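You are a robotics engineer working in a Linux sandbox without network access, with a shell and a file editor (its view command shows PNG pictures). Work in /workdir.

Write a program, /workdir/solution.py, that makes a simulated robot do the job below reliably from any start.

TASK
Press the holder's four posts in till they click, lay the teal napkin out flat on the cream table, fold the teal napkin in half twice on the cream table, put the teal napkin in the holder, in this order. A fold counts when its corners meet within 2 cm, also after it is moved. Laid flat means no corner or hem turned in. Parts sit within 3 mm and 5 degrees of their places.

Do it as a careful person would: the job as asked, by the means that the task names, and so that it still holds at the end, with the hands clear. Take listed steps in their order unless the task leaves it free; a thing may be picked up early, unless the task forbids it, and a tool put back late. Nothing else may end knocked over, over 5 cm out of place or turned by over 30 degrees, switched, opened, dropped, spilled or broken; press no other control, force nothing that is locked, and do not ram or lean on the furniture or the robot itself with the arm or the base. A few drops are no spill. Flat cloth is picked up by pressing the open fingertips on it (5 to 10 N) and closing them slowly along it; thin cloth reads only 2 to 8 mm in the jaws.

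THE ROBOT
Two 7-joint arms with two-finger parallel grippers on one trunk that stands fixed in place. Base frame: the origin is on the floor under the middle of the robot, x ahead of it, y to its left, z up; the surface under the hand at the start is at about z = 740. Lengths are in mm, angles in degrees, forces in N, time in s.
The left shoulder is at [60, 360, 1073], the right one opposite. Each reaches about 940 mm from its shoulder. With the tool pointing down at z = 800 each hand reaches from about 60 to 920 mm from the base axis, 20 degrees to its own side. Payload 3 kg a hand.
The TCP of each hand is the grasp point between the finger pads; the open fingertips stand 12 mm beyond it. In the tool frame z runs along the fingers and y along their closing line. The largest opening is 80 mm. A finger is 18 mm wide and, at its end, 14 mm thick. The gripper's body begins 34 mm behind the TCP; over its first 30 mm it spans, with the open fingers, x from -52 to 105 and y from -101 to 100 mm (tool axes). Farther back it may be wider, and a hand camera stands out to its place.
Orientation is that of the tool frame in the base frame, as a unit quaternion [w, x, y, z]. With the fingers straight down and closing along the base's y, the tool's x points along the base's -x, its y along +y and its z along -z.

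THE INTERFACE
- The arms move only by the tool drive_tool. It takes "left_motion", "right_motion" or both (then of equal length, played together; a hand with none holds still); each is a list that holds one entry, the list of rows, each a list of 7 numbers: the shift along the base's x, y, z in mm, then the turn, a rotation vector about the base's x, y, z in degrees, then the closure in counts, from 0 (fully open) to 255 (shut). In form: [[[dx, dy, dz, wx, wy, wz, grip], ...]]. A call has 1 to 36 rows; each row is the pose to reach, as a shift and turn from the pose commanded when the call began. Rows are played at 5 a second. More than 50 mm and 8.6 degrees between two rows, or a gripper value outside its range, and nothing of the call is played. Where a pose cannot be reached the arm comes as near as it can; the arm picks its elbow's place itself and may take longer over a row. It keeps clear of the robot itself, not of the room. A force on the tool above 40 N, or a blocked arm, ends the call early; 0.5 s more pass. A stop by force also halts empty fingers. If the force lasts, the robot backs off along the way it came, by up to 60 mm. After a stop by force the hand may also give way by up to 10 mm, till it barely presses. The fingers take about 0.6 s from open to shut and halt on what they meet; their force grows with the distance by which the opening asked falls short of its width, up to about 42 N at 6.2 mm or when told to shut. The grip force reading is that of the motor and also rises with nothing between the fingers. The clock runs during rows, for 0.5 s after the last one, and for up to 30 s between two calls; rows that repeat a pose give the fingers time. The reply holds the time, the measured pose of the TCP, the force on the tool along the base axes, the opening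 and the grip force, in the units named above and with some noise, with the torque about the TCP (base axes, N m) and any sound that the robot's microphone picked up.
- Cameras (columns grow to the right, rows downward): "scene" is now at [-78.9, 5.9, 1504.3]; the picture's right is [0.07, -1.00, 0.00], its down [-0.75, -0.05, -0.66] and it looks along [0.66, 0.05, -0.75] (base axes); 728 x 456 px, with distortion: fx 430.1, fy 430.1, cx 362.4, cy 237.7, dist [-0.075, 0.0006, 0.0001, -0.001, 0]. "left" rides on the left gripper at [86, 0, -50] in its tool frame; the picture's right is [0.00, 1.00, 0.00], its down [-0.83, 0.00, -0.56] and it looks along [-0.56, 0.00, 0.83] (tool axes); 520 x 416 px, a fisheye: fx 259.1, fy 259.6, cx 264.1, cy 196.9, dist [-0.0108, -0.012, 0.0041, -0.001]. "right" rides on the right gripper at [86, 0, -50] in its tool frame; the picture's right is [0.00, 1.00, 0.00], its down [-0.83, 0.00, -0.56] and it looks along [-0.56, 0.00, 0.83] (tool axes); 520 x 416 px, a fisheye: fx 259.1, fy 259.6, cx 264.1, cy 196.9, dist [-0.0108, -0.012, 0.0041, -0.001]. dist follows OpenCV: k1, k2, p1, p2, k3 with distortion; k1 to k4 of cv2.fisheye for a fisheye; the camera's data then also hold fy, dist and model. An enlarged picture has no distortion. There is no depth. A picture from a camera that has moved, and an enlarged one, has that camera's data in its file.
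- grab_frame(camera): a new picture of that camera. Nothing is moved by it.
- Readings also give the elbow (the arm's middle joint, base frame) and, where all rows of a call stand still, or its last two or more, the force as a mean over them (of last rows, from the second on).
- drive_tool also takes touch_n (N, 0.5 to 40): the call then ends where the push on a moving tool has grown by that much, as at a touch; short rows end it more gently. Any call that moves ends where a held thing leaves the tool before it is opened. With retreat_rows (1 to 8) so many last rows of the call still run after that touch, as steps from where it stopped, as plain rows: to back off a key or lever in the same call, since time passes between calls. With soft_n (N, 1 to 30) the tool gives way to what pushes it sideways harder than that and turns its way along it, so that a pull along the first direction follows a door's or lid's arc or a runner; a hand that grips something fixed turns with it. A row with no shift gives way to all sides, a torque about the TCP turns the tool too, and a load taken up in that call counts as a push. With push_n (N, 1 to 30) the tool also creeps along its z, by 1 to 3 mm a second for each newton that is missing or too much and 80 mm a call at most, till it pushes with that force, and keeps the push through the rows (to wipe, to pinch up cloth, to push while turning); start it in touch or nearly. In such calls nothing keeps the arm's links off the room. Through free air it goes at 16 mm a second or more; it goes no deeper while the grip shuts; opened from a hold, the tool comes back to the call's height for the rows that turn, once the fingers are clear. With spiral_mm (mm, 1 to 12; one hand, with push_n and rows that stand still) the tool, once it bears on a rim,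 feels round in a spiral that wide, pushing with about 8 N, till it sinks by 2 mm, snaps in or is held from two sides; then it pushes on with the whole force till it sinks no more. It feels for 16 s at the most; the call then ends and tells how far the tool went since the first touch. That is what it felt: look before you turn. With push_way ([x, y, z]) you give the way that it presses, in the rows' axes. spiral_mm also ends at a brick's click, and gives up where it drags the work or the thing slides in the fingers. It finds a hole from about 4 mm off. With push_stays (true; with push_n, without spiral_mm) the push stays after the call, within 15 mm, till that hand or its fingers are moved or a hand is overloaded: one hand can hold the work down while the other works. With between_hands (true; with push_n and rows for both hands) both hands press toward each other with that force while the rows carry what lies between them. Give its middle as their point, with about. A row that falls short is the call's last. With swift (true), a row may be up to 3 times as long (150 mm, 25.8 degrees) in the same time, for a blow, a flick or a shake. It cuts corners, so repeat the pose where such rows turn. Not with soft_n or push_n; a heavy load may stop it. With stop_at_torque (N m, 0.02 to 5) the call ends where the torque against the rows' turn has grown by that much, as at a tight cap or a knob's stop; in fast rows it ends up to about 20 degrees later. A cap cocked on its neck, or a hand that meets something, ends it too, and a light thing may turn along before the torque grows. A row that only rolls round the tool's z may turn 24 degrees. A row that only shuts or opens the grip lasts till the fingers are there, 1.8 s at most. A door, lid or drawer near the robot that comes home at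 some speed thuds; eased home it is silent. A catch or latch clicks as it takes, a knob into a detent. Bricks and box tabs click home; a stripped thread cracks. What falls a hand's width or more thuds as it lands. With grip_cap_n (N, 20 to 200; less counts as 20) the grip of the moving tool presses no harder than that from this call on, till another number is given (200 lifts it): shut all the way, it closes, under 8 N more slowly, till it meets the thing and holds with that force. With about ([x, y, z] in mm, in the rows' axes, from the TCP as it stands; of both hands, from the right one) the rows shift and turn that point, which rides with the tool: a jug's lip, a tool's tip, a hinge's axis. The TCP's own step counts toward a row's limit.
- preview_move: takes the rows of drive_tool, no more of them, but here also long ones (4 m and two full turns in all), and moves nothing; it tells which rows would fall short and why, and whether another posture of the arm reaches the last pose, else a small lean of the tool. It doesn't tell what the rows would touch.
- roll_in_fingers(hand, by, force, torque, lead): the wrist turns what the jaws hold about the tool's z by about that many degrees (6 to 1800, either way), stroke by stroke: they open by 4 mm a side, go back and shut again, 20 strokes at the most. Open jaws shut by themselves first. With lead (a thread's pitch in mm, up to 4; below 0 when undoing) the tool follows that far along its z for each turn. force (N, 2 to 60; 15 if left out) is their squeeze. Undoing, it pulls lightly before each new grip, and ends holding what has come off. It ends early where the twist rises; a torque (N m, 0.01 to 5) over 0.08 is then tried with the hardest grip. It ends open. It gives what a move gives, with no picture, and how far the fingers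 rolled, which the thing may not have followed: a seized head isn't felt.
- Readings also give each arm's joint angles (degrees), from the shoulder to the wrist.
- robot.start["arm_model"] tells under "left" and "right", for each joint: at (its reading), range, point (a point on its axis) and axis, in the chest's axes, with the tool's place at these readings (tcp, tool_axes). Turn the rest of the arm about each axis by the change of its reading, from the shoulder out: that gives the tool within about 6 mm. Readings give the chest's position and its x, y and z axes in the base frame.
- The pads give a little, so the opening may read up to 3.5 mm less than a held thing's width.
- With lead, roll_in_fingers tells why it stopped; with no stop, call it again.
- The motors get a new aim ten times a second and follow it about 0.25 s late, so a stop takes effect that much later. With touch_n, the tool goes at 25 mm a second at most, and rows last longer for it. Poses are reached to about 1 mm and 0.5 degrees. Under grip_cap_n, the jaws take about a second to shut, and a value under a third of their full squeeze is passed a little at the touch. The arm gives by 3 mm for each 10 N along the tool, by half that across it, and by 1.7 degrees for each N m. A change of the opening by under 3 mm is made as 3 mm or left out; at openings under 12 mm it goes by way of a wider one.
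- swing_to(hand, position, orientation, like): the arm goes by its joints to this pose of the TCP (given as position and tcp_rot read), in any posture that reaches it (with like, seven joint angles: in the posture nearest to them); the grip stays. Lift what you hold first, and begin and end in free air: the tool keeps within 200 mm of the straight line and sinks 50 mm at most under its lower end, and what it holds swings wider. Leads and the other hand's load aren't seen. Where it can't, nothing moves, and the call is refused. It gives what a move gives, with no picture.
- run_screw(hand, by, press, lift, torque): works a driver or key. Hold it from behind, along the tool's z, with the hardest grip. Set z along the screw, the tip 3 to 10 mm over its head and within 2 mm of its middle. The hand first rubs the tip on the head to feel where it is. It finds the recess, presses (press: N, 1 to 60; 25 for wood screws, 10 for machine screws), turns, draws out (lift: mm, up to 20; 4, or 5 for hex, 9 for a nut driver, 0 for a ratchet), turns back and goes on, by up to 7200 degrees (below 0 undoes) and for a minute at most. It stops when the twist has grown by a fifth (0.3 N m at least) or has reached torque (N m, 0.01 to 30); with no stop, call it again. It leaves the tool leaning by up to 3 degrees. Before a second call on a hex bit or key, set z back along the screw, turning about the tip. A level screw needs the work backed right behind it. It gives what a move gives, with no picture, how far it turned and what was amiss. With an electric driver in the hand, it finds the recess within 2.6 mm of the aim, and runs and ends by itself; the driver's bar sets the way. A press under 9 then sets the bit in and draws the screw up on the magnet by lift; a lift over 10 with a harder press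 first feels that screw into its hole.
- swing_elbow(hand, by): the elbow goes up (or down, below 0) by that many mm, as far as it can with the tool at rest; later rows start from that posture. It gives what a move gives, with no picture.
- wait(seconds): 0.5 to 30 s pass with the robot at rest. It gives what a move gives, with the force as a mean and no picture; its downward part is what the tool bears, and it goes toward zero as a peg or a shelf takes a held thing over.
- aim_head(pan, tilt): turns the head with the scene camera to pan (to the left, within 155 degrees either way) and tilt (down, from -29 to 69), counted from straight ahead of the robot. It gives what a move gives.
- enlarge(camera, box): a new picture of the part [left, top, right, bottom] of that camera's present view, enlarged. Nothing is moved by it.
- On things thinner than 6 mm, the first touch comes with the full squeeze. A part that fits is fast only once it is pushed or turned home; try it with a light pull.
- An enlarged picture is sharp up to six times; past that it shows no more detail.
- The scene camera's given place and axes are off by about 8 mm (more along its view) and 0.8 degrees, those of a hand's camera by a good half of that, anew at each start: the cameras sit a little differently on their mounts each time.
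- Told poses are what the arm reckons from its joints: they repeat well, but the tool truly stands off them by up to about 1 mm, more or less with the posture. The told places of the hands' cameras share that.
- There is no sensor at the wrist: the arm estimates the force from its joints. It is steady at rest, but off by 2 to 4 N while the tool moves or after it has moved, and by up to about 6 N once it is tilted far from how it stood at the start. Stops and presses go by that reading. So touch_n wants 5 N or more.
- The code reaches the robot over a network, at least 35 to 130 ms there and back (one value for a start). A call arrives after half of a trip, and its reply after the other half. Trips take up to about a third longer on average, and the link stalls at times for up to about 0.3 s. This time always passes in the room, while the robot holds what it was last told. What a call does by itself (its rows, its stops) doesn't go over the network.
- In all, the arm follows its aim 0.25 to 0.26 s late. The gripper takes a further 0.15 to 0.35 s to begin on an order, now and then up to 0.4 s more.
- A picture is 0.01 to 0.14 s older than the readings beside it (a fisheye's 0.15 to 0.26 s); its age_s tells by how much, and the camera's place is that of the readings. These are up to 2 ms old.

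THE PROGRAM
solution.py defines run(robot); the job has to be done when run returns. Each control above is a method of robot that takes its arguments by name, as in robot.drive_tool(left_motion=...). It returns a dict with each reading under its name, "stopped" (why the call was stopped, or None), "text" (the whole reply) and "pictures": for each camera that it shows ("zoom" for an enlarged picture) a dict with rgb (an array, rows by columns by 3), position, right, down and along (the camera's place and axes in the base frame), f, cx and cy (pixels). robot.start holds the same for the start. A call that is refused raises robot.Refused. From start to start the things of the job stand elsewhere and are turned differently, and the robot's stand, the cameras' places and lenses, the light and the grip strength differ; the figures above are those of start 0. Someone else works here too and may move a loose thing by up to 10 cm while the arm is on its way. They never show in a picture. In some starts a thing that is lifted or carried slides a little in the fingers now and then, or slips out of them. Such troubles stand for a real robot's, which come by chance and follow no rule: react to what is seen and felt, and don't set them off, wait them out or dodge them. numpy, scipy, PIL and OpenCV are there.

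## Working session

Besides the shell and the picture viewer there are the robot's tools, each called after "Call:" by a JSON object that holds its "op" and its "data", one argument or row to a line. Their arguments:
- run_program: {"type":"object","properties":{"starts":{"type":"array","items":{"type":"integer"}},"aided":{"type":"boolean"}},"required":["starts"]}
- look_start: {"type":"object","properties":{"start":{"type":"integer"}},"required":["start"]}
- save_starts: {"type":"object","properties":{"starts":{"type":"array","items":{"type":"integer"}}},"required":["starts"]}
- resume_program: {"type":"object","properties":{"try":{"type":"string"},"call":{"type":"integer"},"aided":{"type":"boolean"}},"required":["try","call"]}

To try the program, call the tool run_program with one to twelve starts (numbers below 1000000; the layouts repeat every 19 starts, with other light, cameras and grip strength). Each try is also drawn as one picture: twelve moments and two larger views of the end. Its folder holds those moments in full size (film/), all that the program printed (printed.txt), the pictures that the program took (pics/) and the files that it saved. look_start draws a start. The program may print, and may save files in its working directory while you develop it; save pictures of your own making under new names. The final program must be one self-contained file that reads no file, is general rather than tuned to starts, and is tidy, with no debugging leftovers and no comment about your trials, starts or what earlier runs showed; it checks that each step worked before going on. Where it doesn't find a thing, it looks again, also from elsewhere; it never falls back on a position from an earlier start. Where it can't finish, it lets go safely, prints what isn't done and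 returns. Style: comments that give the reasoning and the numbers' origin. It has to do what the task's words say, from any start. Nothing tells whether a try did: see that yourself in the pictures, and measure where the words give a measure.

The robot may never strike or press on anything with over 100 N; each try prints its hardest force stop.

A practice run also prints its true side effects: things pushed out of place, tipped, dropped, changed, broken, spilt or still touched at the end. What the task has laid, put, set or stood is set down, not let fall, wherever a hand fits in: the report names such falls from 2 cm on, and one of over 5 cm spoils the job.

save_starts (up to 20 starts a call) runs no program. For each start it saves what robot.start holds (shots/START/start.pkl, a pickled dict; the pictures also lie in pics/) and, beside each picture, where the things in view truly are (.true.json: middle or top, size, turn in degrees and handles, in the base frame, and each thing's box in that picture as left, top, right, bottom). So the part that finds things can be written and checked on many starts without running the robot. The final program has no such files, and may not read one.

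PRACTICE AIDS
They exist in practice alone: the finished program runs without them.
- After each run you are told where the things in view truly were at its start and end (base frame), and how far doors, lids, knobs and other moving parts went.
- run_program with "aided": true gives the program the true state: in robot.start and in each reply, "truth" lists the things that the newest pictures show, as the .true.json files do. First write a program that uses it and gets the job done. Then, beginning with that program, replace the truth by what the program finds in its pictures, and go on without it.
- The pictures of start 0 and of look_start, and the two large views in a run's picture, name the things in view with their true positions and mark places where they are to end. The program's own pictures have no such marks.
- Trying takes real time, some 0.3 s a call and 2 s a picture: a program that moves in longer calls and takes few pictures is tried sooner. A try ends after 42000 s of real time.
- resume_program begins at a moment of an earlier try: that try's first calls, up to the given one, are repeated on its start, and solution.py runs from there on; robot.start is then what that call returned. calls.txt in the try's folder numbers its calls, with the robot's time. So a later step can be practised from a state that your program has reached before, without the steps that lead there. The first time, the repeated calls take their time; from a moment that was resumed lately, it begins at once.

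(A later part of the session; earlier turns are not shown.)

View /workdir/v/a.png

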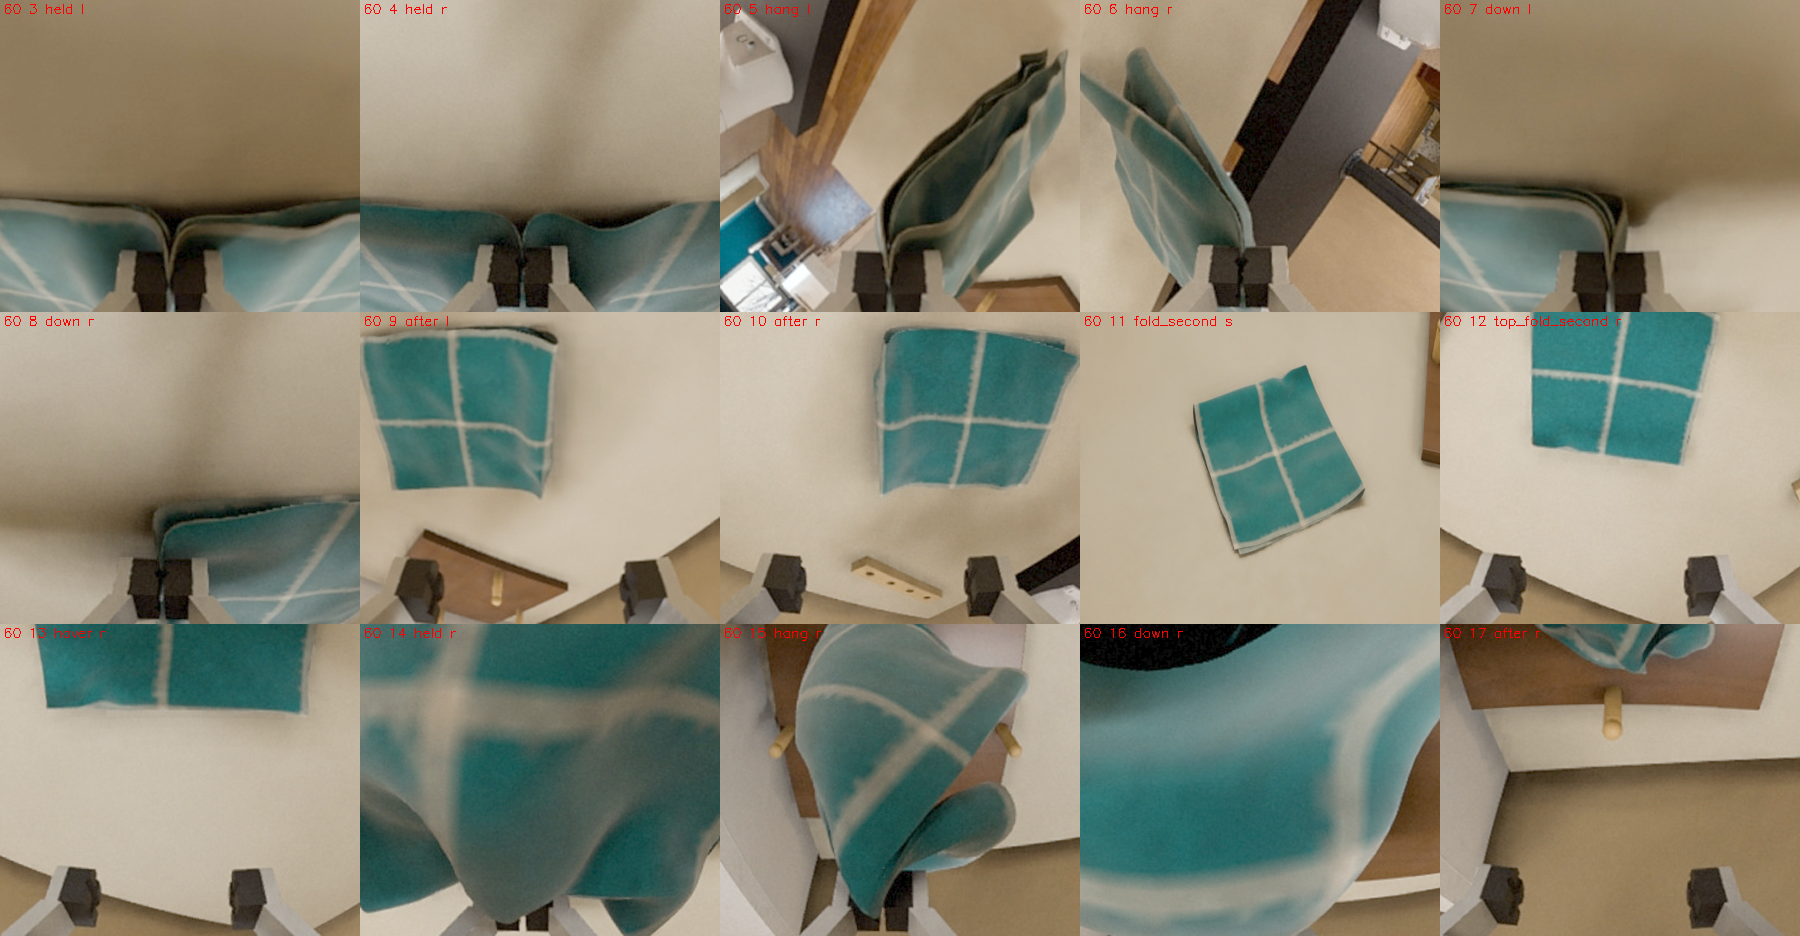

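```bash
cd /workdir; cat >> src/z48.py <<'E'
def marks_way(n,marks,origin,angle):
    hold=Hold(n.hands.poses()); a=heading(angle)
    return [hold.poses(origin-b*a,TOUCH_Z+z,angle,l) for b,z,l in marks]
def open_front(H,ahead,jaws):
    H.work_jaws(jaws,{h:jaws/2*ahead for h in HANDS})
def close_front(H,ahead,jaws,push):
    H.work_jaws(0.0,{h:-jaws/2*ahead for h in HANDS},push)
E
/tmp/mk.sh 121_start60 z48.py <<'E'
def run(robot):
    room=Room(robot); restore(room); n=Napkin(room); H=n.hands; rig=n.rig
    o=n.see('strip'); to_hang(n,o); ang=Hold(H.poses()).angle; a=heading(ang); probe(H,'hang')
    LAY=((245,170,-40),(140,110,-35),(60,40,-28),(25,14,-20),(0,6,-16))
    W=marks_way(n,LAY,n.spot,ang); log(W[-2:]); H.carry(W,90); probe(H,'down')
    H.carry(marks_way(n,((0,6,0),),n.spot,ang),60); H.press(5.0,HANDS); probe(H,'pressed')
    open_front(H,a,46.0); P=H.poses(); H.shift(35*UP,speed=70); rig.wait(10); probe(H,'open')
    for p in H.pinches.values(): p.step,p.sweep=4*LAYER,-23*a
    def regrip(P,back):
        rig.go({h:Pose(p.p+6*UP-at(back*a,0),p.yaw,p.lean+H.pinches[h].roll(46.0)) for h,p in P.items()},speed=40,opening=46.0); H.press(5.0,HANDS); probe(H,'pinned')
        close_front(H,a,46.0,5.0); H.shift(20*UP,speed=60); probe(H,'held')
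        if not all(map(H.holds,HANDS)): return False
        H.carry(marks_way(n,((60,120,0),(245,200,-40)),n.spot,ang),120,rest=4); probe(H,'hang'); return True
    if not regrip(P,1): return
    H.carry(marks_way(n,LAY[:-1]+((0,10,-18),),n.spot,ang),90); probe(H,'down')
    for p in H.pinches.values(): p.step=0
    H.rig.play({h:[(p.moved(at(w/2*a,w*.33)),w) for w in (10,20,30,40,46,46,46)] for h,p in H.poses().items()}); H.shift(25*UP,speed=70); rig.wait(5); probe(H,'open')
    for p in H.pinches.values(): p.step=4*LAYER
    rig.go({h:p.moved(35*UP) for h,p in P.items()})
    regrip(P,5)
E
```

```text
2722 lines
```

Call:
{"op": "resume_program", "data": {
  "try": "121_start60",
  "call": 391,
  "aided": true
}}

```text
start 60: the program ran to its end; ended at 748 s after 64 calls; force stops 0; side effects: nh napkin is still touched; picture: runs/123_start60/film.png
truly, at the start (base frame, mm): napkin holder middle [489.0, -147.0, 749.0], turned 110.0 degrees; beech post middle [389.0, 413.0, 778.0], turned -105.0 degrees; beech post middle [437.0, 400.0, 778.0], turned -105.0 degrees; beech post middle [486.0, 388.0, 778.0], turned -105.0 degrees; beech post middle [534.0, 375.0, 778.0], turned -105.0 degrees; teal napkin middle [570.0, 210.0, 763.0], its own corners [[502.0, 184.0, 741.0], [620.0, 111.0, 742.0], [523.0, 213.0, 777.0], [482.0, 322.0, 741.0]], 18% lying open; cream table top [620.0, 70.0, 740.0], turned -90.0 degrees; holder top [489.0, -147.0, 758.0], turned 110.0 degrees; drilled block middle [462.0, 394.0, 749.0], turned -105.0 degrees
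truly, at the end (base frame, mm): napkin holder middle [740.0, -284.0, 749.0], turned 85.0 degrees; beech post middle [730.0, -406.0, 779.0], turned -170.0 degrees; beech post middle [751.0, -163.0, 779.0], turned -160.0 degrees; beech post middle [619.0, -274.0, 779.0], turned -174.0 degrees; beech post middle [862.0, -294.0, 779.0], turned -155.0 degrees; teal napkin middle [432.0, -36.0, 867.0], its own corners [[366.0, 46.0, 806.0], [382.0, 37.0, 795.0], [379.0, 37.0, 774.0], [373.0, 26.0, 782.0]], 6% lying open; cream table top [620.0, 70.0, 740.0], turned -90.0 degrees; holder top [740.0, -284.0, 758.0], turned 85.0 degrees; drilled block middle [461.0, 395.0, 749.0], turned -104.0 degrees
truly, parts that move: drink can ring pull turns from 0 (shut) to 100 (open) degrees: -0 at the start, -0 to -0 on the way, -0 at the end
```

```bash
cd /workdir; r=$(ls -t runs | head -1); cat runs/$r/log.txt | cut -c1-330; tail -5 runs/$r/printed.txt; python3 /tmp/sq2.py 6 1 $r:hang,down,pressed,open,pinned,held
```

```text
SEE strip #0 [651. 121.  31.] 373 184 fill 0.925 cell [0.0, 0.88, 0.95] area 63 C 4 | open 0.51 top 756 hems 369 5 376 4 diag 372 373 z [741 742 741 741] t 648
  shift left [0. 3.] 0.95
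  shift right [0.  1.5] 0.95
  ends left [np.float64(-6.5), np.float64(2.5)]
  ends right [np.float64(-8.0), np.float64(3.0)]
  middle [[-182, -4], [187, -2], [190, -6], [-186, -4]]
  pinch <[607.9 184.2 753.3] yaw -59 lean [ 4.7 -7.7]> <[684.1  57.3 753.3] yaw 121 lean [-4.7  7.7]> off [1.8 0.  0. ] [ 0.7  0.  -0.4] F [25.1 25.1] w [2.2, 1.9] t 673.2
  @held 148 [2.2, 1.9] [[-144, 31, -21], [165, 19, -20], [168, 16, -21], [-162, 15, -18]]
  left behind left 0.03
  @hang 148 [2.2, 1.9] [[-17, 15, -164], [-2, 12, -174], [-3, 16, -184], [-23, 10, -180]]
[{'left': <[595.1 152.  766. ] yaw -58 lean [ -5.8 -13.6]>, 'right': <[672.2  26.  766. ] yaw 122 lean [-15.2   1.8]>}, {'left': <[616.4 165.  758. ] yaw -58 lean [ 4.5 -7.3]>, 'right': <[693.6  39.  758. ] yaw 122 lean [-4.9  8.1]>}]
  @down 146 [2.2, 1.9] [[-143, 35, -18], [-146, 21, -18], [-161, 19, -18], [-165, 17, -15]]
  @pressed 147 [2.2, 1.9] [[-143, 36, -18], [-145, 23, -18], [-161, 21, -18], [-165, 18, -14]]
  @open 149 [45.8, 46.4] [[-162, 33, -48], [-164, 23, -49], [-180, 20, -49], [-185, 16, -45]]
  @pinned 148 [45.4, 45.8] [[-159, 34, -13], [-161, 23, -14], [-178, 21, -14], [-182, 18, -10]]
  @held 149 [3.5, 1.9] [[-142, 31, -30], [-142, 21, -31], [-159, 19, -31], [-163, 14, -27]]
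  @hang 149 [3.5, 1.9] [[-21, 32, -147], [-6, 16, -166], [-6, 14, -177], [-18, 12, -173]]
  @down 148 [3.2, 1.9] [[-145, 30, -21], [-154, 18, -21], [-170, 15, -21], [-169, 10, -16]]
  @open 149 [46.4, 45.4] [[-169, 29, -60], [-176, 17, -60], [-192, 13, -60], [-191, 9, -55]]
  @pinned 148 [46.1, 45.1] [[-164, 31, -14], [-171, 19, -14], [-188, 15, -14], [-187, 11, -9]]
  @held 149 [2.9, 1.9] [[-142, 29, -31], [-149, 17, -31], [-166, 14, -31], [-165, 10, -26]]
  @hang 149 [2.9, 1.9] [[-28, 30, -147], [-19, 13, -158], [-20, 15, -179], [-33, 8, -171]]
```

View /workdir/v/a.png

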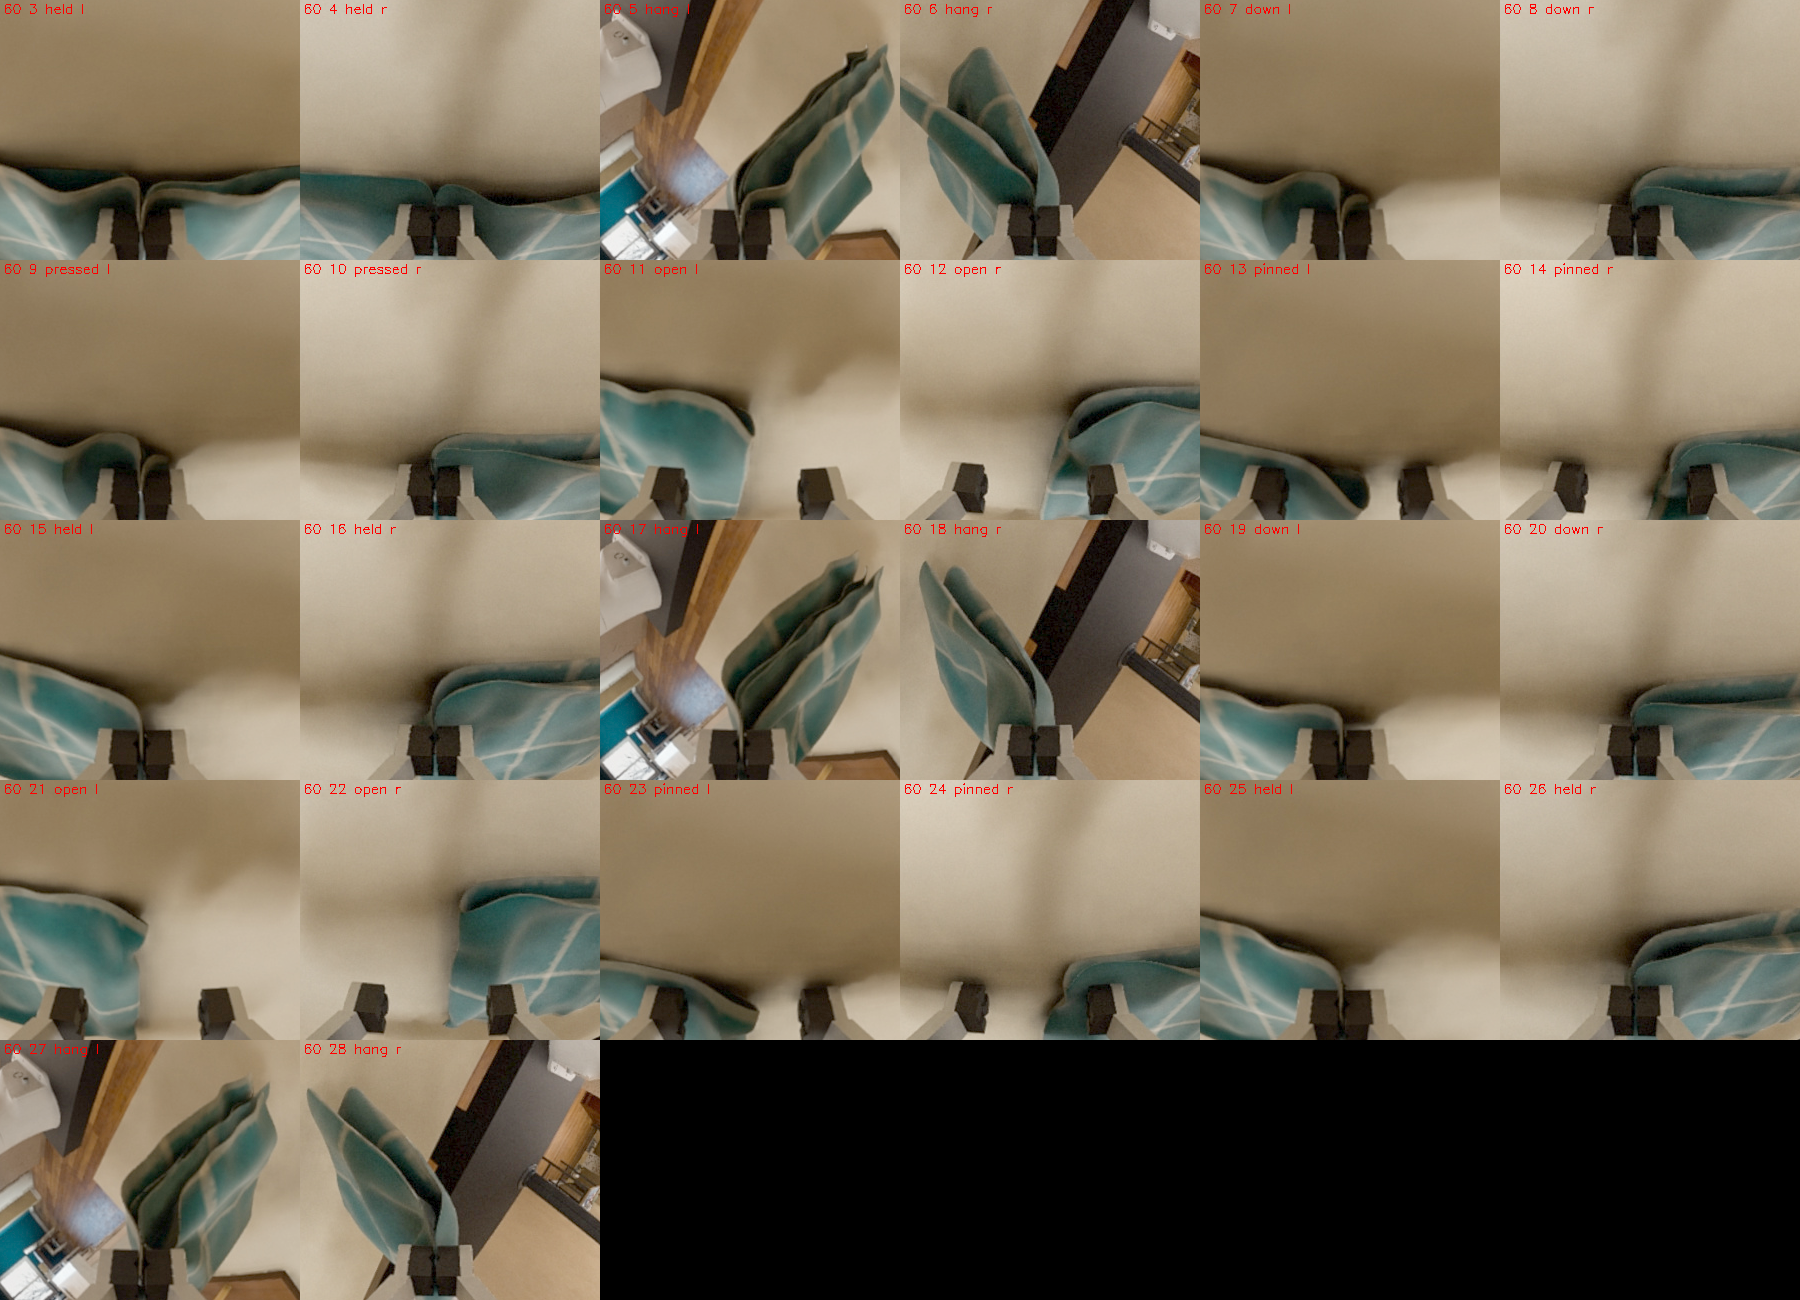

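```bash
cd /workdir; cat >> src/z48.py <<'E'
def ptrial(n,k,push,jaws,rows=10,off=0.0,insets=(20,168),tilt=9,first=False,stages=None):
    """k: node line from the rear end"""
    H=n.hands; rig=n.rig; rig.look('scene'); C=corners(rig)[:,:2]
    a=heading(30); s=C@a; rear,front=C[s<s.mean()].mean(0),C[s>s.mean()].mean(0); a=unit(front-rear); line=left_of(a); ang=angle_of(a)
    rim=(rear+front)/2 if k==8 else rear+(23.4*k-1.5)*a if k<8 else front-(23.4*(16-k)-1.5)*a
    rim=rim+off*a+3*line
    pin={h:Pinch(rim-d*line,ang+90,jaws,push=push) for h,d in zip(HANDS,insets)}
    P={h:tilted(at(pin[h].place,TABLE_Z+dip(tilt)),ang-90*SIDE[h],tilt) for h in HANDS}
    if first: H.hover(pin,P)
    H.pinches=pin; H.raked={h:0 for h in HANDS}
    rig.go({h:p.moved(40*UP) for h,p in P.items()},opening=jaws,speed=150); rig.go({h:p.moved(8*UP) for h,p in P.items()},speed=60)
    H.press(7.0,HANDS)
    if push>7: H.press(push,HANDS)
    def d(tag,pic=False):
        v=rig.look('left')
        if pic: keep(n.room,'p',v,'left')
        D=corners(rig)
        if D is None: rig.look('scene'); D=corners(rig)
        return f"{tag} {((D[:,:2]-C)@np.array([a,line]).T).round().astype(int).tolist()}"
    out=[]
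    if stages: stages(H,rig,jaws,push)
    else: rig.play({h:[(rig.pose(h),w) for w in [*np.linspace(jaws,0,rows+1)[1:],0,0]] for h in HANDS},push_n=push,push_way=STRAIGHT_DOWN)
    out.append(d('shut',True)); rig.go({h:Pose(rig.pose(h).p+20*UP,p.yaw,p.lean) for h,p in P.items()},speed=60); out.append(d('up',True))
    log(f'T k{k} push {push} jaws {jaws} rows {rows} off {off}',[rig.width(h) for h in HANDS],*out)
    H.shift(-17*UP,speed=60); H.work_jaws(jaws+6,{h:np.zeros(2) for h in HANDS},7.0); H.shift(40*UP,speed=100)
E
/tmp/mk.sh 121_start60 z48.py <<'E'
def run(robot):
    room=Room(robot); restore(room); n=Napkin(room)
    ptrial(n,8,14,50,first=True); ptrial(n,5,25,48); ptrial(n,11,18,50,rows=20)
E
```

```text
2730 lines
```

Call:
{"op": "resume_program", "data": {
  "try": "121_start60",
  "call": 391,
  "aided": true
}}

```text
start 60: the program ran to its end; ended at 722 s after 41 calls; force stops 0; side effects: none; picture: runs/124_start60/film.png
truly, at the start (base frame, mm): napkin holder middle [489.0, -147.0, 749.0], turned 110.0 degrees; beech post middle [389.0, 413.0, 778.0], turned -105.0 degrees; beech post middle [437.0, 400.0, 778.0], turned -105.0 degrees; beech post middle [486.0, 388.0, 778.0], turned -105.0 degrees; beech post middle [534.0, 375.0, 778.0], turned -105.0 degrees; teal napkin middle [570.0, 210.0, 763.0], its own corners [[502.0, 184.0, 741.0], [620.0, 111.0, 742.0], [523.0, 213.0, 777.0], [482.0, 322.0, 741.0]], 18% lying open; cream table top [620.0, 70.0, 740.0], turned -90.0 degrees; holder top [489.0, -147.0, 758.0], turned 110.0 degrees; drilled block middle [462.0, 394.0, 749.0], turned -105.0 degrees
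truly, at the end (base frame, mm): napkin holder middle [740.0, -284.0, 749.0], turned 85.0 degrees; beech post middle [751.0, -163.0, 779.0], turned -160.0 degrees; beech post middle [619.0, -274.0, 779.0], turned -174.0 degrees; teal napkin middle [642.0, 122.0, 743.0], its own corners [[458.0, 118.0, 742.0], [748.0, 288.0, 742.0], [749.0, 290.0, 741.0], [448.0, 96.0, 744.0]], 48% lying open; cream table top [620.0, 70.0, 740.0], turned -90.0 degrees; drilled block middle [461.0, 395.0, 749.0], turned -104.0 degrees
truly, parts that move: drink can ring pull turns from 0 (shut) to 100 (open) degrees: -0 at the start, -0 to -0 on the way, -0 at the end
```

```bash
cd /workdir; r=$(ls -t runs | head -1); cat runs/$r/log.txt | cut -c1-330; tail -5 runs/$r/printed.txt; python3 /tmp/sq2.py 6 1 $r:p
```

```text
      stop: stopped in row 9 (right hand): the held thing left the tool; the commanded pose is now the measured one {'left': <[611.8 183.9 756.2] yaw -58 lean [ 5.1 -7.7]>, 'right': <[690.1  59.  754.3] yaw 121 lean [-4.2  7.5]>}
T k8 push 14 jaws 50 rows 10 off 0.0 [3.2, 1.9] shut [[25, 2], [-15, -1], [-16, -1], [23, -1]] up [[26, 3], [-15, -2], [-16, -1], [24, -1]]
T k5 push 25 jaws 48 rows 10 off 0.0 [1.9, 3.2] shut [[24, 1], [-19, 6], [-18, 4], [19, -3]] up [[35, 10], [-20, 6], [-18, 4], [9, -2]]
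T k11 push 18 jaws 50 rows 20 off 0.0 [3.2, 1.9] shut [[1, -1], [-17, 0], [-15, 5], [1, 0]] up [[1, -1], [-11, -6], [-9, 2], [1, 0]]
```

View /workdir/v/a.png

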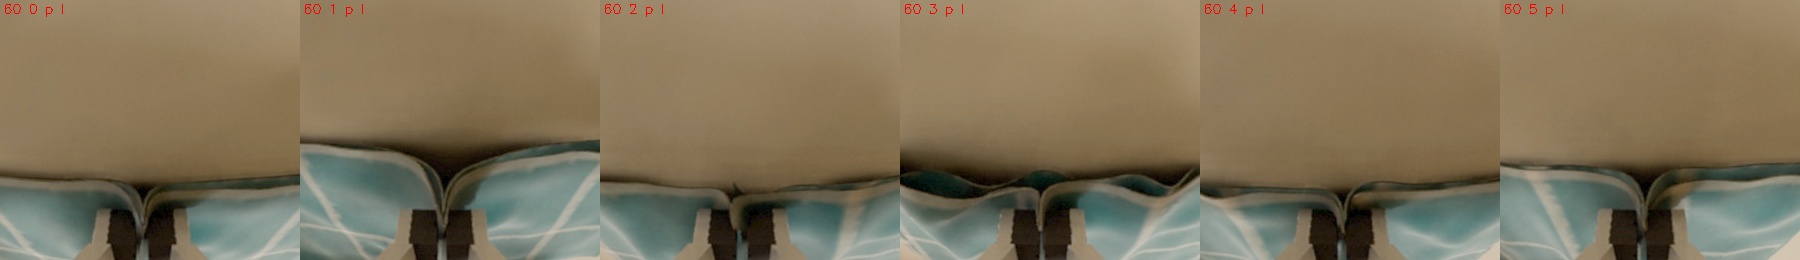

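```bash
cd /workdir; python3 - <<'E'
p='src/z48.py'; s=open(p).read()
s=s.replace("first=False,stages=None)","first=False,stages=None,ease=False)").replace("    out.append(d('shut',True)); rig.go(","    out.append(d('shut',True)); out.append([rig.force(h)[2] for h in HANDS])\n    if ease: H.shift(6*UP,speed=4); out.append(d('eased'))\n    rig.go(")
open(p,'w').write(s)
E
/tmp/mk.sh 121_start60 z48.py <<'E'
def run(robot):
    room=Room(robot); restore(room); n=Napkin(room)
    ptrial(n,8,10,50,first=True,ease=True); ptrial(n,5,14,48,ease=True); ptrial(n,11,12,48,off=4,ease=True)
E
```

```text
2732 lines
```

Call:
{"op": "resume_program", "data": {
  "try": "121_start60",
  "call": 391,
  "aided": true
}}

```text
start 60: the program ran to its end; ended at 732 s after 47 calls; force stops 0; side effects: none; picture: runs/125_start60/film.png
truly, at the start (base frame, mm): napkin holder middle [489.0, -147.0, 749.0], turned 110.0 degrees; beech post middle [389.0, 413.0, 778.0], turned -105.0 degrees; beech post middle [437.0, 400.0, 778.0], turned -105.0 degrees; beech post middle [486.0, 388.0, 778.0], turned -105.0 degrees; beech post middle [534.0, 375.0, 778.0], turned -105.0 degrees; teal napkin middle [570.0, 210.0, 763.0], its own corners [[502.0, 184.0, 741.0], [620.0, 111.0, 742.0], [523.0, 213.0, 777.0], [482.0, 322.0, 741.0]], 18% lying open; cream table top [620.0, 70.0, 740.0], turned -90.0 degrees; holder top [489.0, -147.0, 758.0], turned 110.0 degrees; drilled block middle [462.0, 394.0, 749.0], turned -105.0 degrees
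truly, at the end (base frame, mm): napkin holder middle [740.0, -284.0, 749.0], turned 85.0 degrees; beech post middle [730.0, -406.0, 779.0], turned -170.0 degrees; beech post middle [751.0, -163.0, 779.0], turned -160.0 degrees; beech post middle [619.0, -274.0, 779.0], turned -174.0 degrees; teal napkin middle [644.0, 119.0, 743.0], its own corners [[460.0, 126.0, 741.0], [753.0, 281.0, 742.0], [750.0, 277.0, 741.0], [452.0, 104.0, 744.0]], 46% lying open; cream table top [620.0, 70.0, 740.0], turned -90.0 degrees; drilled block middle [461.0, 395.0, 749.0], turned -104.0 degrees
truly, parts that move: drink can ring pull turns from 0 (shut) to 100 (open) degrees: -0 at the start, -0 to -0 on the way, -0 at the end
```

```bash
cd /workdir; r=$(ls -t runs | head -1); cat runs/$r/log.txt | cut -c1-330; tail -5 runs/$r/printed.txt; python3 /tmp/sq2.py 6 1 $r:p
```

```text
      stop: stopped in row 9 (right hand): the held thing left the tool; the commanded pose is now the measured one {'left': <[611.  183.7 756.2] yaw -58 lean [ 5.3 -7.9]>, 'right': <[688.8  59.  754.6] yaw 121 lean [-4.5  7.5]>}
T k8 push 10 jaws 50 rows 10 off 0.0 [5.1, 2.2] shut [[35, 11], [-15, -5], [-16, -3], [24, -2]] [np.float64(2.4), np.float64(-0.5)] eased [[35, 8], [-15, -5], [-16, -3], [24, -4]] up [[38, 9], [-17, -3], [-19, -2], [27, -4]]
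T k5 push 14 jaws 48 rows 10 off 0.0 [3.2, 3.5] shut [[21, -2], [-10, 0], [-11, -1], [21, -1]] [np.float64(14.2), np.float64(13.5)] eased [[21, -2], [-10, 0], [-11, -1], [21, -1]] up [[24, 2], [-10, 0], [-11, -1], [21, 1]]
T k11 push 12 jaws 48 rows 10 off 4 [3.2, 2.6] shut [[2, 0], [-19, -1], [-20, 3], [2, -1]] [np.float64(11.5), np.float64(13.2)] eased [[2, 0], [-20, 0], [-21, 3], [2, -1]] up [[2, 0], [-23, 0], [-25, 2], [2, -1]]
```

View /workdir/v/a.png

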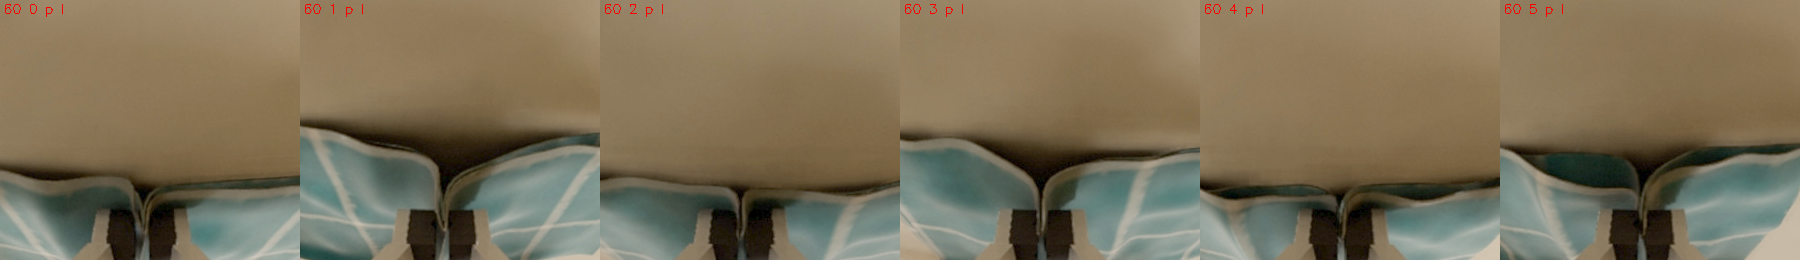

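```bash
cd /workdir; python3 - <<'E'
p='src/f_cloth.py'; s=open(p).read()
s=s.replace("LAYERS_PUSH = 25.0 ","LAYERS_PUSH = 12.0 ").replace("LAYERS_JAWS = 48.0","LAYERS_JAWS = 49.0")
a=s.index("def edge_pinch"); b=s.index("def arm_gap")
s=s[:a]+'''def crease_pinches(rim, ahead, **options):
    """Both hands' pinches on a line across the strip, from a place on its hems; they lean apart to stand so close."""
    return {hand: Pinch(rim - depth * left_of(ahead), angle_of(ahead) + 90, LAYERS_JAWS, tilts=(6, 9, 12, 15), tilt=9, **options)
            for hand, depth in (("left", 20), ("right", 168))}


'''+s[b:]
s=s.replace('''        self.press(PINCH_PUSH, poses)
''','''        self.press(min(push, PINCH_PUSH), poses)
''')
s=s.replace('''        self.work_jaws(0.0, {h: pinch.sweep for h, pinch in pinches.items()}, push)
''','''        if push > PINCH_PUSH:   # if such a push ends all at once, the layers spring apart
            self.rig.set_jaws(poses, 0.0, rows=8)
            self.shift(5 * UP, poses, speed=5)
        else:
            self.work_jaws(0.0, {h: pinch.sweep for h, pinch in pinches.items()}, push)
''')
open(p,'w').write(s)

p='src/g_napkin.py'; s=open(p).read()
a=s.index("    def take_edge"); b=s.index("    def arc(")
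s=s[:a]+'''    def take(self, poses, patch=None):
        """Pinches, and lets go again unless all hold and the left hand sees that patch of table bared of every layer."""
        hands = self.hands
        held = hands.pinch(poses)
        probe(hands, "held")  # DEV
        if held and patch is not None:
            left_behind = teal_in(self.room.look("left"), self.room.cream["left"], patch).mean()
            log("  left behind", round(left_behind, 2))  # DEV
            held = left_behind < 1.3
        if not held:
            hands.shift(-18 * UP, speed=40)
            hands.let_go()
        return held

    def take_hem(self, outline, route):
        """Takes up the near hem by its corners, if a route then leads on; True if both hands hold."""
        out, reach = outline.side(180)
        along = {hand: SIDE[hand] * left_of(out) for hand in HANDS}
        pinches = {hand: hem_pinch(outline.box[:2] + reach * out - NAPKIN / 2 * along[hand], -out, along[hand]) for hand in HANDS}
        poses = self.hands.plan(pinches, route)
        sights = poses and self.sight(outline, pinches, poses)
        if not sights: log("  no edge", poses, {h: self.hands.stances(h, p) for h, p in pinches.items()})  # DEV
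        return sights and self.take(shifted(poses, sights[1]))

    def take_across(self, outline, ahead, behind, route, **options):
        """Takes up all layers along the line that has so much of the cloth behind it; True if both hands hold."""
        line, length = left_of(ahead), min(2 * behind, 2 * outline.side(angle_of(ahead))[1])
        rim = outline.box[:2] + outline.side(angle_of(line))[1] * line + (behind - length / 2) * ahead
        pinches = crease_pinches(rim, ahead, **options)
        poses = self.hands.plan(pinches, route)
        sights = poses and self.sight(outline, pinches, poses)
        if not sights:
            log("  no middle", poses)  # DEV
            return False
        views, shifts = sights

        def edge(hand, guess, inward):
            return find_edge(views[hand], self.room.cream[hand], guess, inward)

        across = edge("left", rim - (behind - length / 2) * ahead, -line)
        across = (shifts["left"] @ line if across is None else -across) * line
        for hand, depth in (("left", 45), ("right", 140)):
            rear, front = (edge(hand, rim - depth * line + s * ahead, way * ahead) for s, way in ((-behind, 1), (length - behind, -1)))
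            if rear is None or front is None:
                along = shifts[hand] @ ahead
            elif length > 1.5 * behind:     # the two ends' errors cancel
                along = (rear - front) / 2
            else:                           # the crease may stand up, so it only sets bounds
                along = np.clip(rear, *(length - behind - front + np.array([-8, 10])))
            shifts[hand] = across + along * ahead
            log("  ends", hand, rear, front, round(length), along)  # DEV
        C = corners(self.rig); log("  middle", C is not None and ((C[:, :2] - rim - shifts["left"]) @ np.array([ahead, line]).T).round().astype(int).tolist())  # DEV
        return self.take(shifted(poses, shifts), level_grid(rim + across, -line, ahead, (4, 16), (-8, 8)))

'''+s[b:]
s=s.replace("self.take_edge(outline, 180, NAPKIN, hem_pinch, route)","self.take_hem(outline, route)")
a=s.index('''        hands, ahead = self.hands, outline.side(0)[0]'''); b=s.index("    def strip_misfit")
s=s[:a]+'''        hands, ahead = self.hands, outline.side(0)[0]

        def lay(hold):
            return [hold.poses(self.spot - back * ahead, TOUCH_Z + z, angle_of(ahead), lean) for back, z, lean in DOUBLED_LAY]

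        def lift(hold):
            return hold.lift_way(self.spot - 100 * ahead, TOUCH_Z + DOUBLED_LAY[0][1], angle_of(ahead))

        if self.take_across(outline, ahead, NAPKIN / 2, lambda hold: lift(hold) + lay(hold), push=LAYERS_PUSH):
            hold = Hold(hands.poses())
            if hands.carry(lift(hold) + lay(hold)[:1], 120, rest=4):
                probe(hands, "hang")  # DEV
                hands.carry(lay(hold)[1:], 90)
                probe(hands, "down")  # DEV
            hands.let_go()

'''+s[b:]
a=s.index("    def load("); b=s.index("    def is_loaded")
s=s[:a]+'''    def fetch_holder(self, outline):
        """Slides the holder alongside the folded napkin, 25 mm to its right and so far back that the left hand reaches it."""
        room, (ahead, _) = self.room, outline.side(SLANT + 90)
        place = outline.box[:2] - (NAPKIN / 4 + 25 + HOLDER_SIDE / 2) * left_of(ahead) - 170 * ahead
        room.slide_holder(np.r_[place, room.holder[2] + wrap(angle_of(ahead) - room.holder[2], 90)], 12.0, 8.0)

    def load(self, outline):
        """Takes the folded napkin by its second crease, and lays it down between the posts.

        The crease springs up a little, so one finger can push it upright against the other, which pins the layers.
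        """
        hands, holder, (out, _) = self.hands, self.room.holder, outline.side(SLANT + 90)
        angle = SLANT + 90 + wrap(holder[2] - SLANT, 90)

        def lay(hold):
            return [hold.poses(holder[:2] + s * heading(angle), HOLDER_Z + TIP + z, angle, lean) for s, z, lean in LOADING]

        def lift(hold):
            return [hold.poses(hold.middle - 90 * out, HOLDER_Z + TIP + LOADING[0][1], hold.angle)]

        if self.take_across(outline, out, NAPKIN / 2 - CREASE_FLAP + LAYERS_JAWS / 2, lambda hold: lift(hold) + lay(hold),
                            sweep=-LAYERS_JAWS / 2 * out, step=4 * LAYER, push=5.0):
            hold = Hold(hands.poses())
            if hands.carry(lift(hold) + lay(hold)[:1], 130, rest=4):
                probe(hands, "hang")  # DEV
                hands.fling(lay(hold)[1:4]) and hands.carry(lay(hold)[4:], 70)
            probe(hands, "down")  # DEV
            hands.let_go()

'''+s[b:]
s=s.replace("CREASE_INSET, CREASE_JAWS = 12.0, 50.0\n","CREASE_FLAP = 27.0      # so much of the folded napkin turns up whole into the jaws; more would buckle\n")
s=s.replace("((-50, 240, 0), (-65, 180, 0), (-30, 148, 0), (20, 102, 5), (60, 52, 10), (85, 16, 14))","((-70, 245, 0), (-80, 176, 0), (25, 112, 0), (65, 45, 0), (80, 20, -8))")
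s=s.replace("            self.clear_lane()\n            outline = self.see(\"fetched\")","            self.fetch_holder(outline)\n            outline = self.see(\"fetched\")")
open(p,'w').write(s)
E
cat >> src/z48.py <<'E'
def to_first_carry(n,f,o,go=True):
    class Stop(Exception): pass
    H=n.hands; carry=H.carry
    def c(way,speed,rest=1):
        raise Stop
    H.carry=c
    try: f(o)
    except Stop: return True
    finally: H.carry=carry
def land(n,tag,marks,k,origin,speed=70,hang=False):
    """marks (s,z,lean); first k after the start are swift"""
    H=n.hands; hold=Hold(H.poses()); ang=30; a=heading(ang); W=[hold.poses(origin+s*a,TOUCH_Z+z,ang,l) for s,z,l in marks]
    H.carry([hold.poses(origin+(marks[0][0]+10)*a,TOUCH_Z+200,ang,marks[0][2]),W[0]],150,rest=5)
    if hang: rel(n,'   hang',True)
    if k: n.rig.play({h:[(w[h],0.0) for w in W[1:k+1]] for h in HANDS},swift=True)
    H.carry(W[k+1:],speed,rest=1); rel(n,tag); keep(n.room,'q',n.rig.look('left'),'left')
E
/tmp/mk.sh 121_start60 z48.py <<'E'
def run(robot):
    room=Room(robot); restore(room); n=Napkin(room); H=n.hands
    o=n.see('strip'); n.fold_second(o)
    o=n.see('fold_second'); gaps(n.rig,'fold_second',heading(30))
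    if not to_first_carry(n,n.load,o): return
    O=n.spot-220*heading(30)
    land(n,'fling0',((0,176,0),(105,112,0),(145,45,0),(158,20,0)),2,O,hang=True)
    land(n,'fling0 mid',((0,176,0),(65,150,0),(120,95,0),(148,45,0),(158,20,0)),3,O)
    land(n,'slow0',((0,176,0),(30,155,0),(90,105,0),(140,45,0),(158,20,0)),0,O)
    land(n,'fling-24',((0,176,-24),(105,112,-24),(145,45,-24),(158,20,-16)),2,O,hang=True)
    land(n,'fling+16',((0,176,16),(105,112,8),(145,45,0),(158,20,0)),2,O,hang=True)
    land(n,'fling0 flat',((0,176,0),(125,120,0),(150,40,0),(158,20,0)),2,O)
E
```

```text
2763 lines
```

Call:
{"op": "resume_program", "data": {
  "try": "121_start60",
  "call": 391,
  "aided": true
}}

```text
start 60: the program ran to its end; ended at 699 s after 30 calls; force stops 0; side effects: none; picture: runs/126_start60/film.png
truly, at the start (base frame, mm): napkin holder middle [489.0, -147.0, 749.0], turned 110.0 degrees; beech post middle [389.0, 413.0, 778.0], turned -105.0 degrees; beech post middle [437.0, 400.0, 778.0], turned -105.0 degrees; beech post middle [486.0, 388.0, 778.0], turned -105.0 degrees; beech post middle [534.0, 375.0, 778.0], turned -105.0 degrees; teal napkin middle [570.0, 210.0, 763.0], its own corners [[502.0, 184.0, 741.0], [620.0, 111.0, 742.0], [523.0, 213.0, 777.0], [482.0, 322.0, 741.0]], 18% lying open; cream table top [620.0, 70.0, 740.0], turned -90.0 degrees; holder top [489.0, -147.0, 758.0], turned 110.0 degrees; drilled block middle [462.0, 394.0, 749.0], turned -105.0 degrees
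truly, at the end (base frame, mm): napkin holder middle [740.0, -284.0, 749.0], turned 85.0 degrees; beech post middle [730.0, -406.0, 779.0], turned -170.0 degrees; beech post middle [751.0, -163.0, 779.0], turned -160.0 degrees; beech post middle [619.0, -274.0, 779.0], turned -174.0 degrees; beech post middle [862.0, -294.0, 779.0], turned -155.0 degrees; teal napkin middle [591.0, 69.0, 744.0], its own corners [[476.0, 121.0, 741.0], [479.0, 105.0, 741.0], [469.0, 94.0, 741.0], [464.0, 88.0, 744.0]], 27% lying open; cream table top [620.0, 70.0, 740.0], turned -90.0 degrees; holder top [740.0, -284.0, 758.0], turned 85.0 degrees; drink can ring pull middle [553.0, -573.0, 1024.0], turned to -0.0 degrees (shut 0.0, open 100.0); drink can middle [548.0, -570.0, 968.0], turned -120.0 degrees
truly, parts that move: drink can ring pull turns from 0 (shut) to 100 (open) degrees: -0 at the start, -0 to -0 on the way, -0 at the end
```

```bash
cd /workdir; r=$(ls -t runs | head -1); cat runs/$r/log.txt | cut -c1-250; tail -5 runs/$r/printed.txt; python3 /tmp/sq2.py 6 1 $r:held,hang,down,p,q
```

```text
SEE strip #0 [651. 121.  31.] 373 184 fill 0.925 cell [0.0, 0.88, 0.95] area 63 C 4 | open 0.51 top 756 hems 369 5 376 4 diag 372 373 z [741 742 741 741] t 648
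  shift left [1.5 1.5] 0.94
  shift right [0.  1.5] 0.95
  ends left -6.0 1.5 372 -3.75
  ends right -8.0 2.5 372 -5.25
  middle [[-183, -3], [186, -1], [189, -5], [-187, -3]]
  pinch <[609.  183.7 753.3] yaw -59 lean [ 4.7 -7.7]> <[684.8  56.6 753.3] yaw 121 lean [-4.7  7.7]> off [1.9 0.2 0.1] [ 0.8  0.3 -0. ] F [13.2 11.9] w [2.2, 1.9] t 671.1
  @held 147 [2.2, 1.9] [[-140, 34, -34], [164, 22, -33], [168, 19, -34], [-163, 18, -31]]
  left behind 0.0
  @hang 147 [2.2, 1.9] [[-17, 34, -145], [-1, 19, -176], [1, 18, -184], [-19, 12, -181]]
  @down 148 [2.2, 1.9] [[-142, 35, -26], [-148, 20, -26], [-162, 16, -26], [-170, 14, -23]]
SEE fold_second #9 [597.  67.  28.] 204 190 fill 0.867 cell [0.0, 0.0, 0.93] area 34 C 3 | open 0.27 top 767 hems 16 15 8 35 diag 28 23 z [741 741 741 744] t 698
  #fold_second max 35 [[0, 0, 0], [-5, -15, 0], [-20, -20, 0], [-27, -23, 3]]
  no middle None
```

View /workdir/v/a.png

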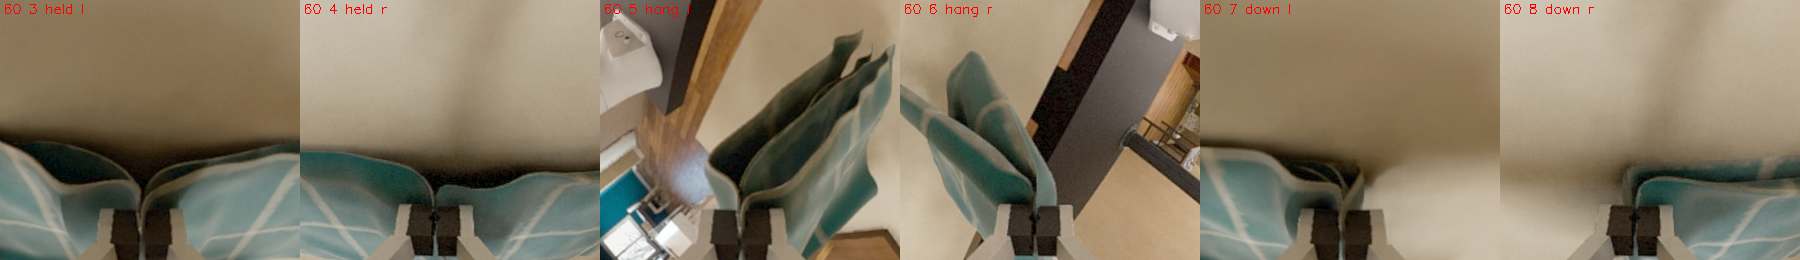

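```bash
cd /workdir; sed -n 1,22p runs/126_start60/calls.txt | tail -1; tail -32 runs/126_start60/calls.txt | head -22 | tr '\n' ';'; /tmp/mk.sh 121_start60 z48.py <<'E'
def run(robot):
    room=Room(robot); restore(room); n=Napkin(room)
    def st(steps):
      def f(H,rig,jaws,push):
        C0=[None]; P=H.poses()
        def d(tag):
            keep(room,'p',rig.look('left'),'left'); C=corners(rig); C0[0]=C if C0[0] is None else C0[0]; F=np.array([at(heading(30),0),at(heading(120),0),UP])
            log('   ',tag,[rig.width(h) for h in HANDS],[rig.now[h+'_grasp_force'] for h in HANDS],[F@rig.force(h) for h in HANDS],[F@(rig.pose(h).p-P[h].p) for h in HANDS],((C-C0[0])@F.T)[:,:2].round().astype(int).tolist(),nap(rig)['top_z'])
        d('pressed')
        for w in steps: rig.set_jaws(HANDS,w,rows=max(1,round((rig.opening['left']-w)/6)),rest=1); d(w)
        for k in range(3): H.shift(2*UP,speed=5); d('up')
      return f
    ptrial(n,8,12,49,first=True,stages=st((42,34,24,14,0)))
    ptrial(n,12,12,49,stages=st((0,)))
E
```

```text
22 40.8 s grab_frame
390 644.9 s grab_frame;391 647.8 s swing_to;392 647.9 s grab_frame;393 648.1 s enlarge;394 648.3 s preview_move;395 654.1 s drive_tool;396 654.2 s grab_frame;397 654.3 s grab_frame;398 655.7 s drive_tool;399 659.2 s drive_tool;400 660.8 s drive_tool;401 662.5 s drive_tool;402 668.1 s drive_tool;403 669.9 s drive_tool;404 671.1 s drive_tool;405 671.2 s grab_frame;406 671.3 s grab_frame;407 671.5 s grab_frame;408 676.7 s drive_tool;409 676.8 s grab_frame;410 676.9 s grab_frame;411 681.7 s drive_tool;2765 lines
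```

Call:
{"op": "resume_program", "data": {
  "try": "121_start60",
  "call": 391,
  "aided": true
}}

```text
start 60: the program ran to its end; ended at 732 s after 53 calls; force stops 0; side effects: none; picture: runs/127_start60/film.png
truly, at the start (base frame, mm): napkin holder middle [489.0, -147.0, 749.0], turned 110.0 degrees; beech post middle [389.0, 413.0, 778.0], turned -105.0 degrees; beech post middle [437.0, 400.0, 778.0], turned -105.0 degrees; beech post middle [486.0, 388.0, 778.0], turned -105.0 degrees; beech post middle [534.0, 375.0, 778.0], turned -105.0 degrees; teal napkin middle [570.0, 210.0, 763.0], its own corners [[502.0, 184.0, 741.0], [620.0, 111.0, 742.0], [523.0, 213.0, 777.0], [482.0, 322.0, 741.0]], 18% lying open; cream table top [620.0, 70.0, 740.0], turned -90.0 degrees; holder top [489.0, -147.0, 758.0], turned 110.0 degrees; drilled block middle [462.0, 394.0, 749.0], turned -105.0 degrees
truly, at the end (base frame, mm): napkin holder middle [740.0, -284.0, 749.0], turned 85.0 degrees; beech post middle [730.0, -406.0, 779.0], turned -170.0 degrees; beech post middle [751.0, -163.0, 779.0], turned -160.0 degrees; beech post middle [619.0, -274.0, 779.0], turned -174.0 degrees; teal napkin middle [652.0, 129.0, 742.0], its own corners [[461.0, 126.0, 742.0], [763.0, 293.0, 742.0], [763.0, 296.0, 741.0], [456.0, 117.0, 741.0]], 48% lying open; cream table top [620.0, 70.0, 740.0], turned -90.0 degrees; drilled block middle [461.0, 395.0, 749.0], turned -104.0 degrees
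truly, parts that move: drink can ring pull turns from 0 (shut) to 100 (open) degrees: -0 at the start, -0 to -0 on the way, -0 at the end
```

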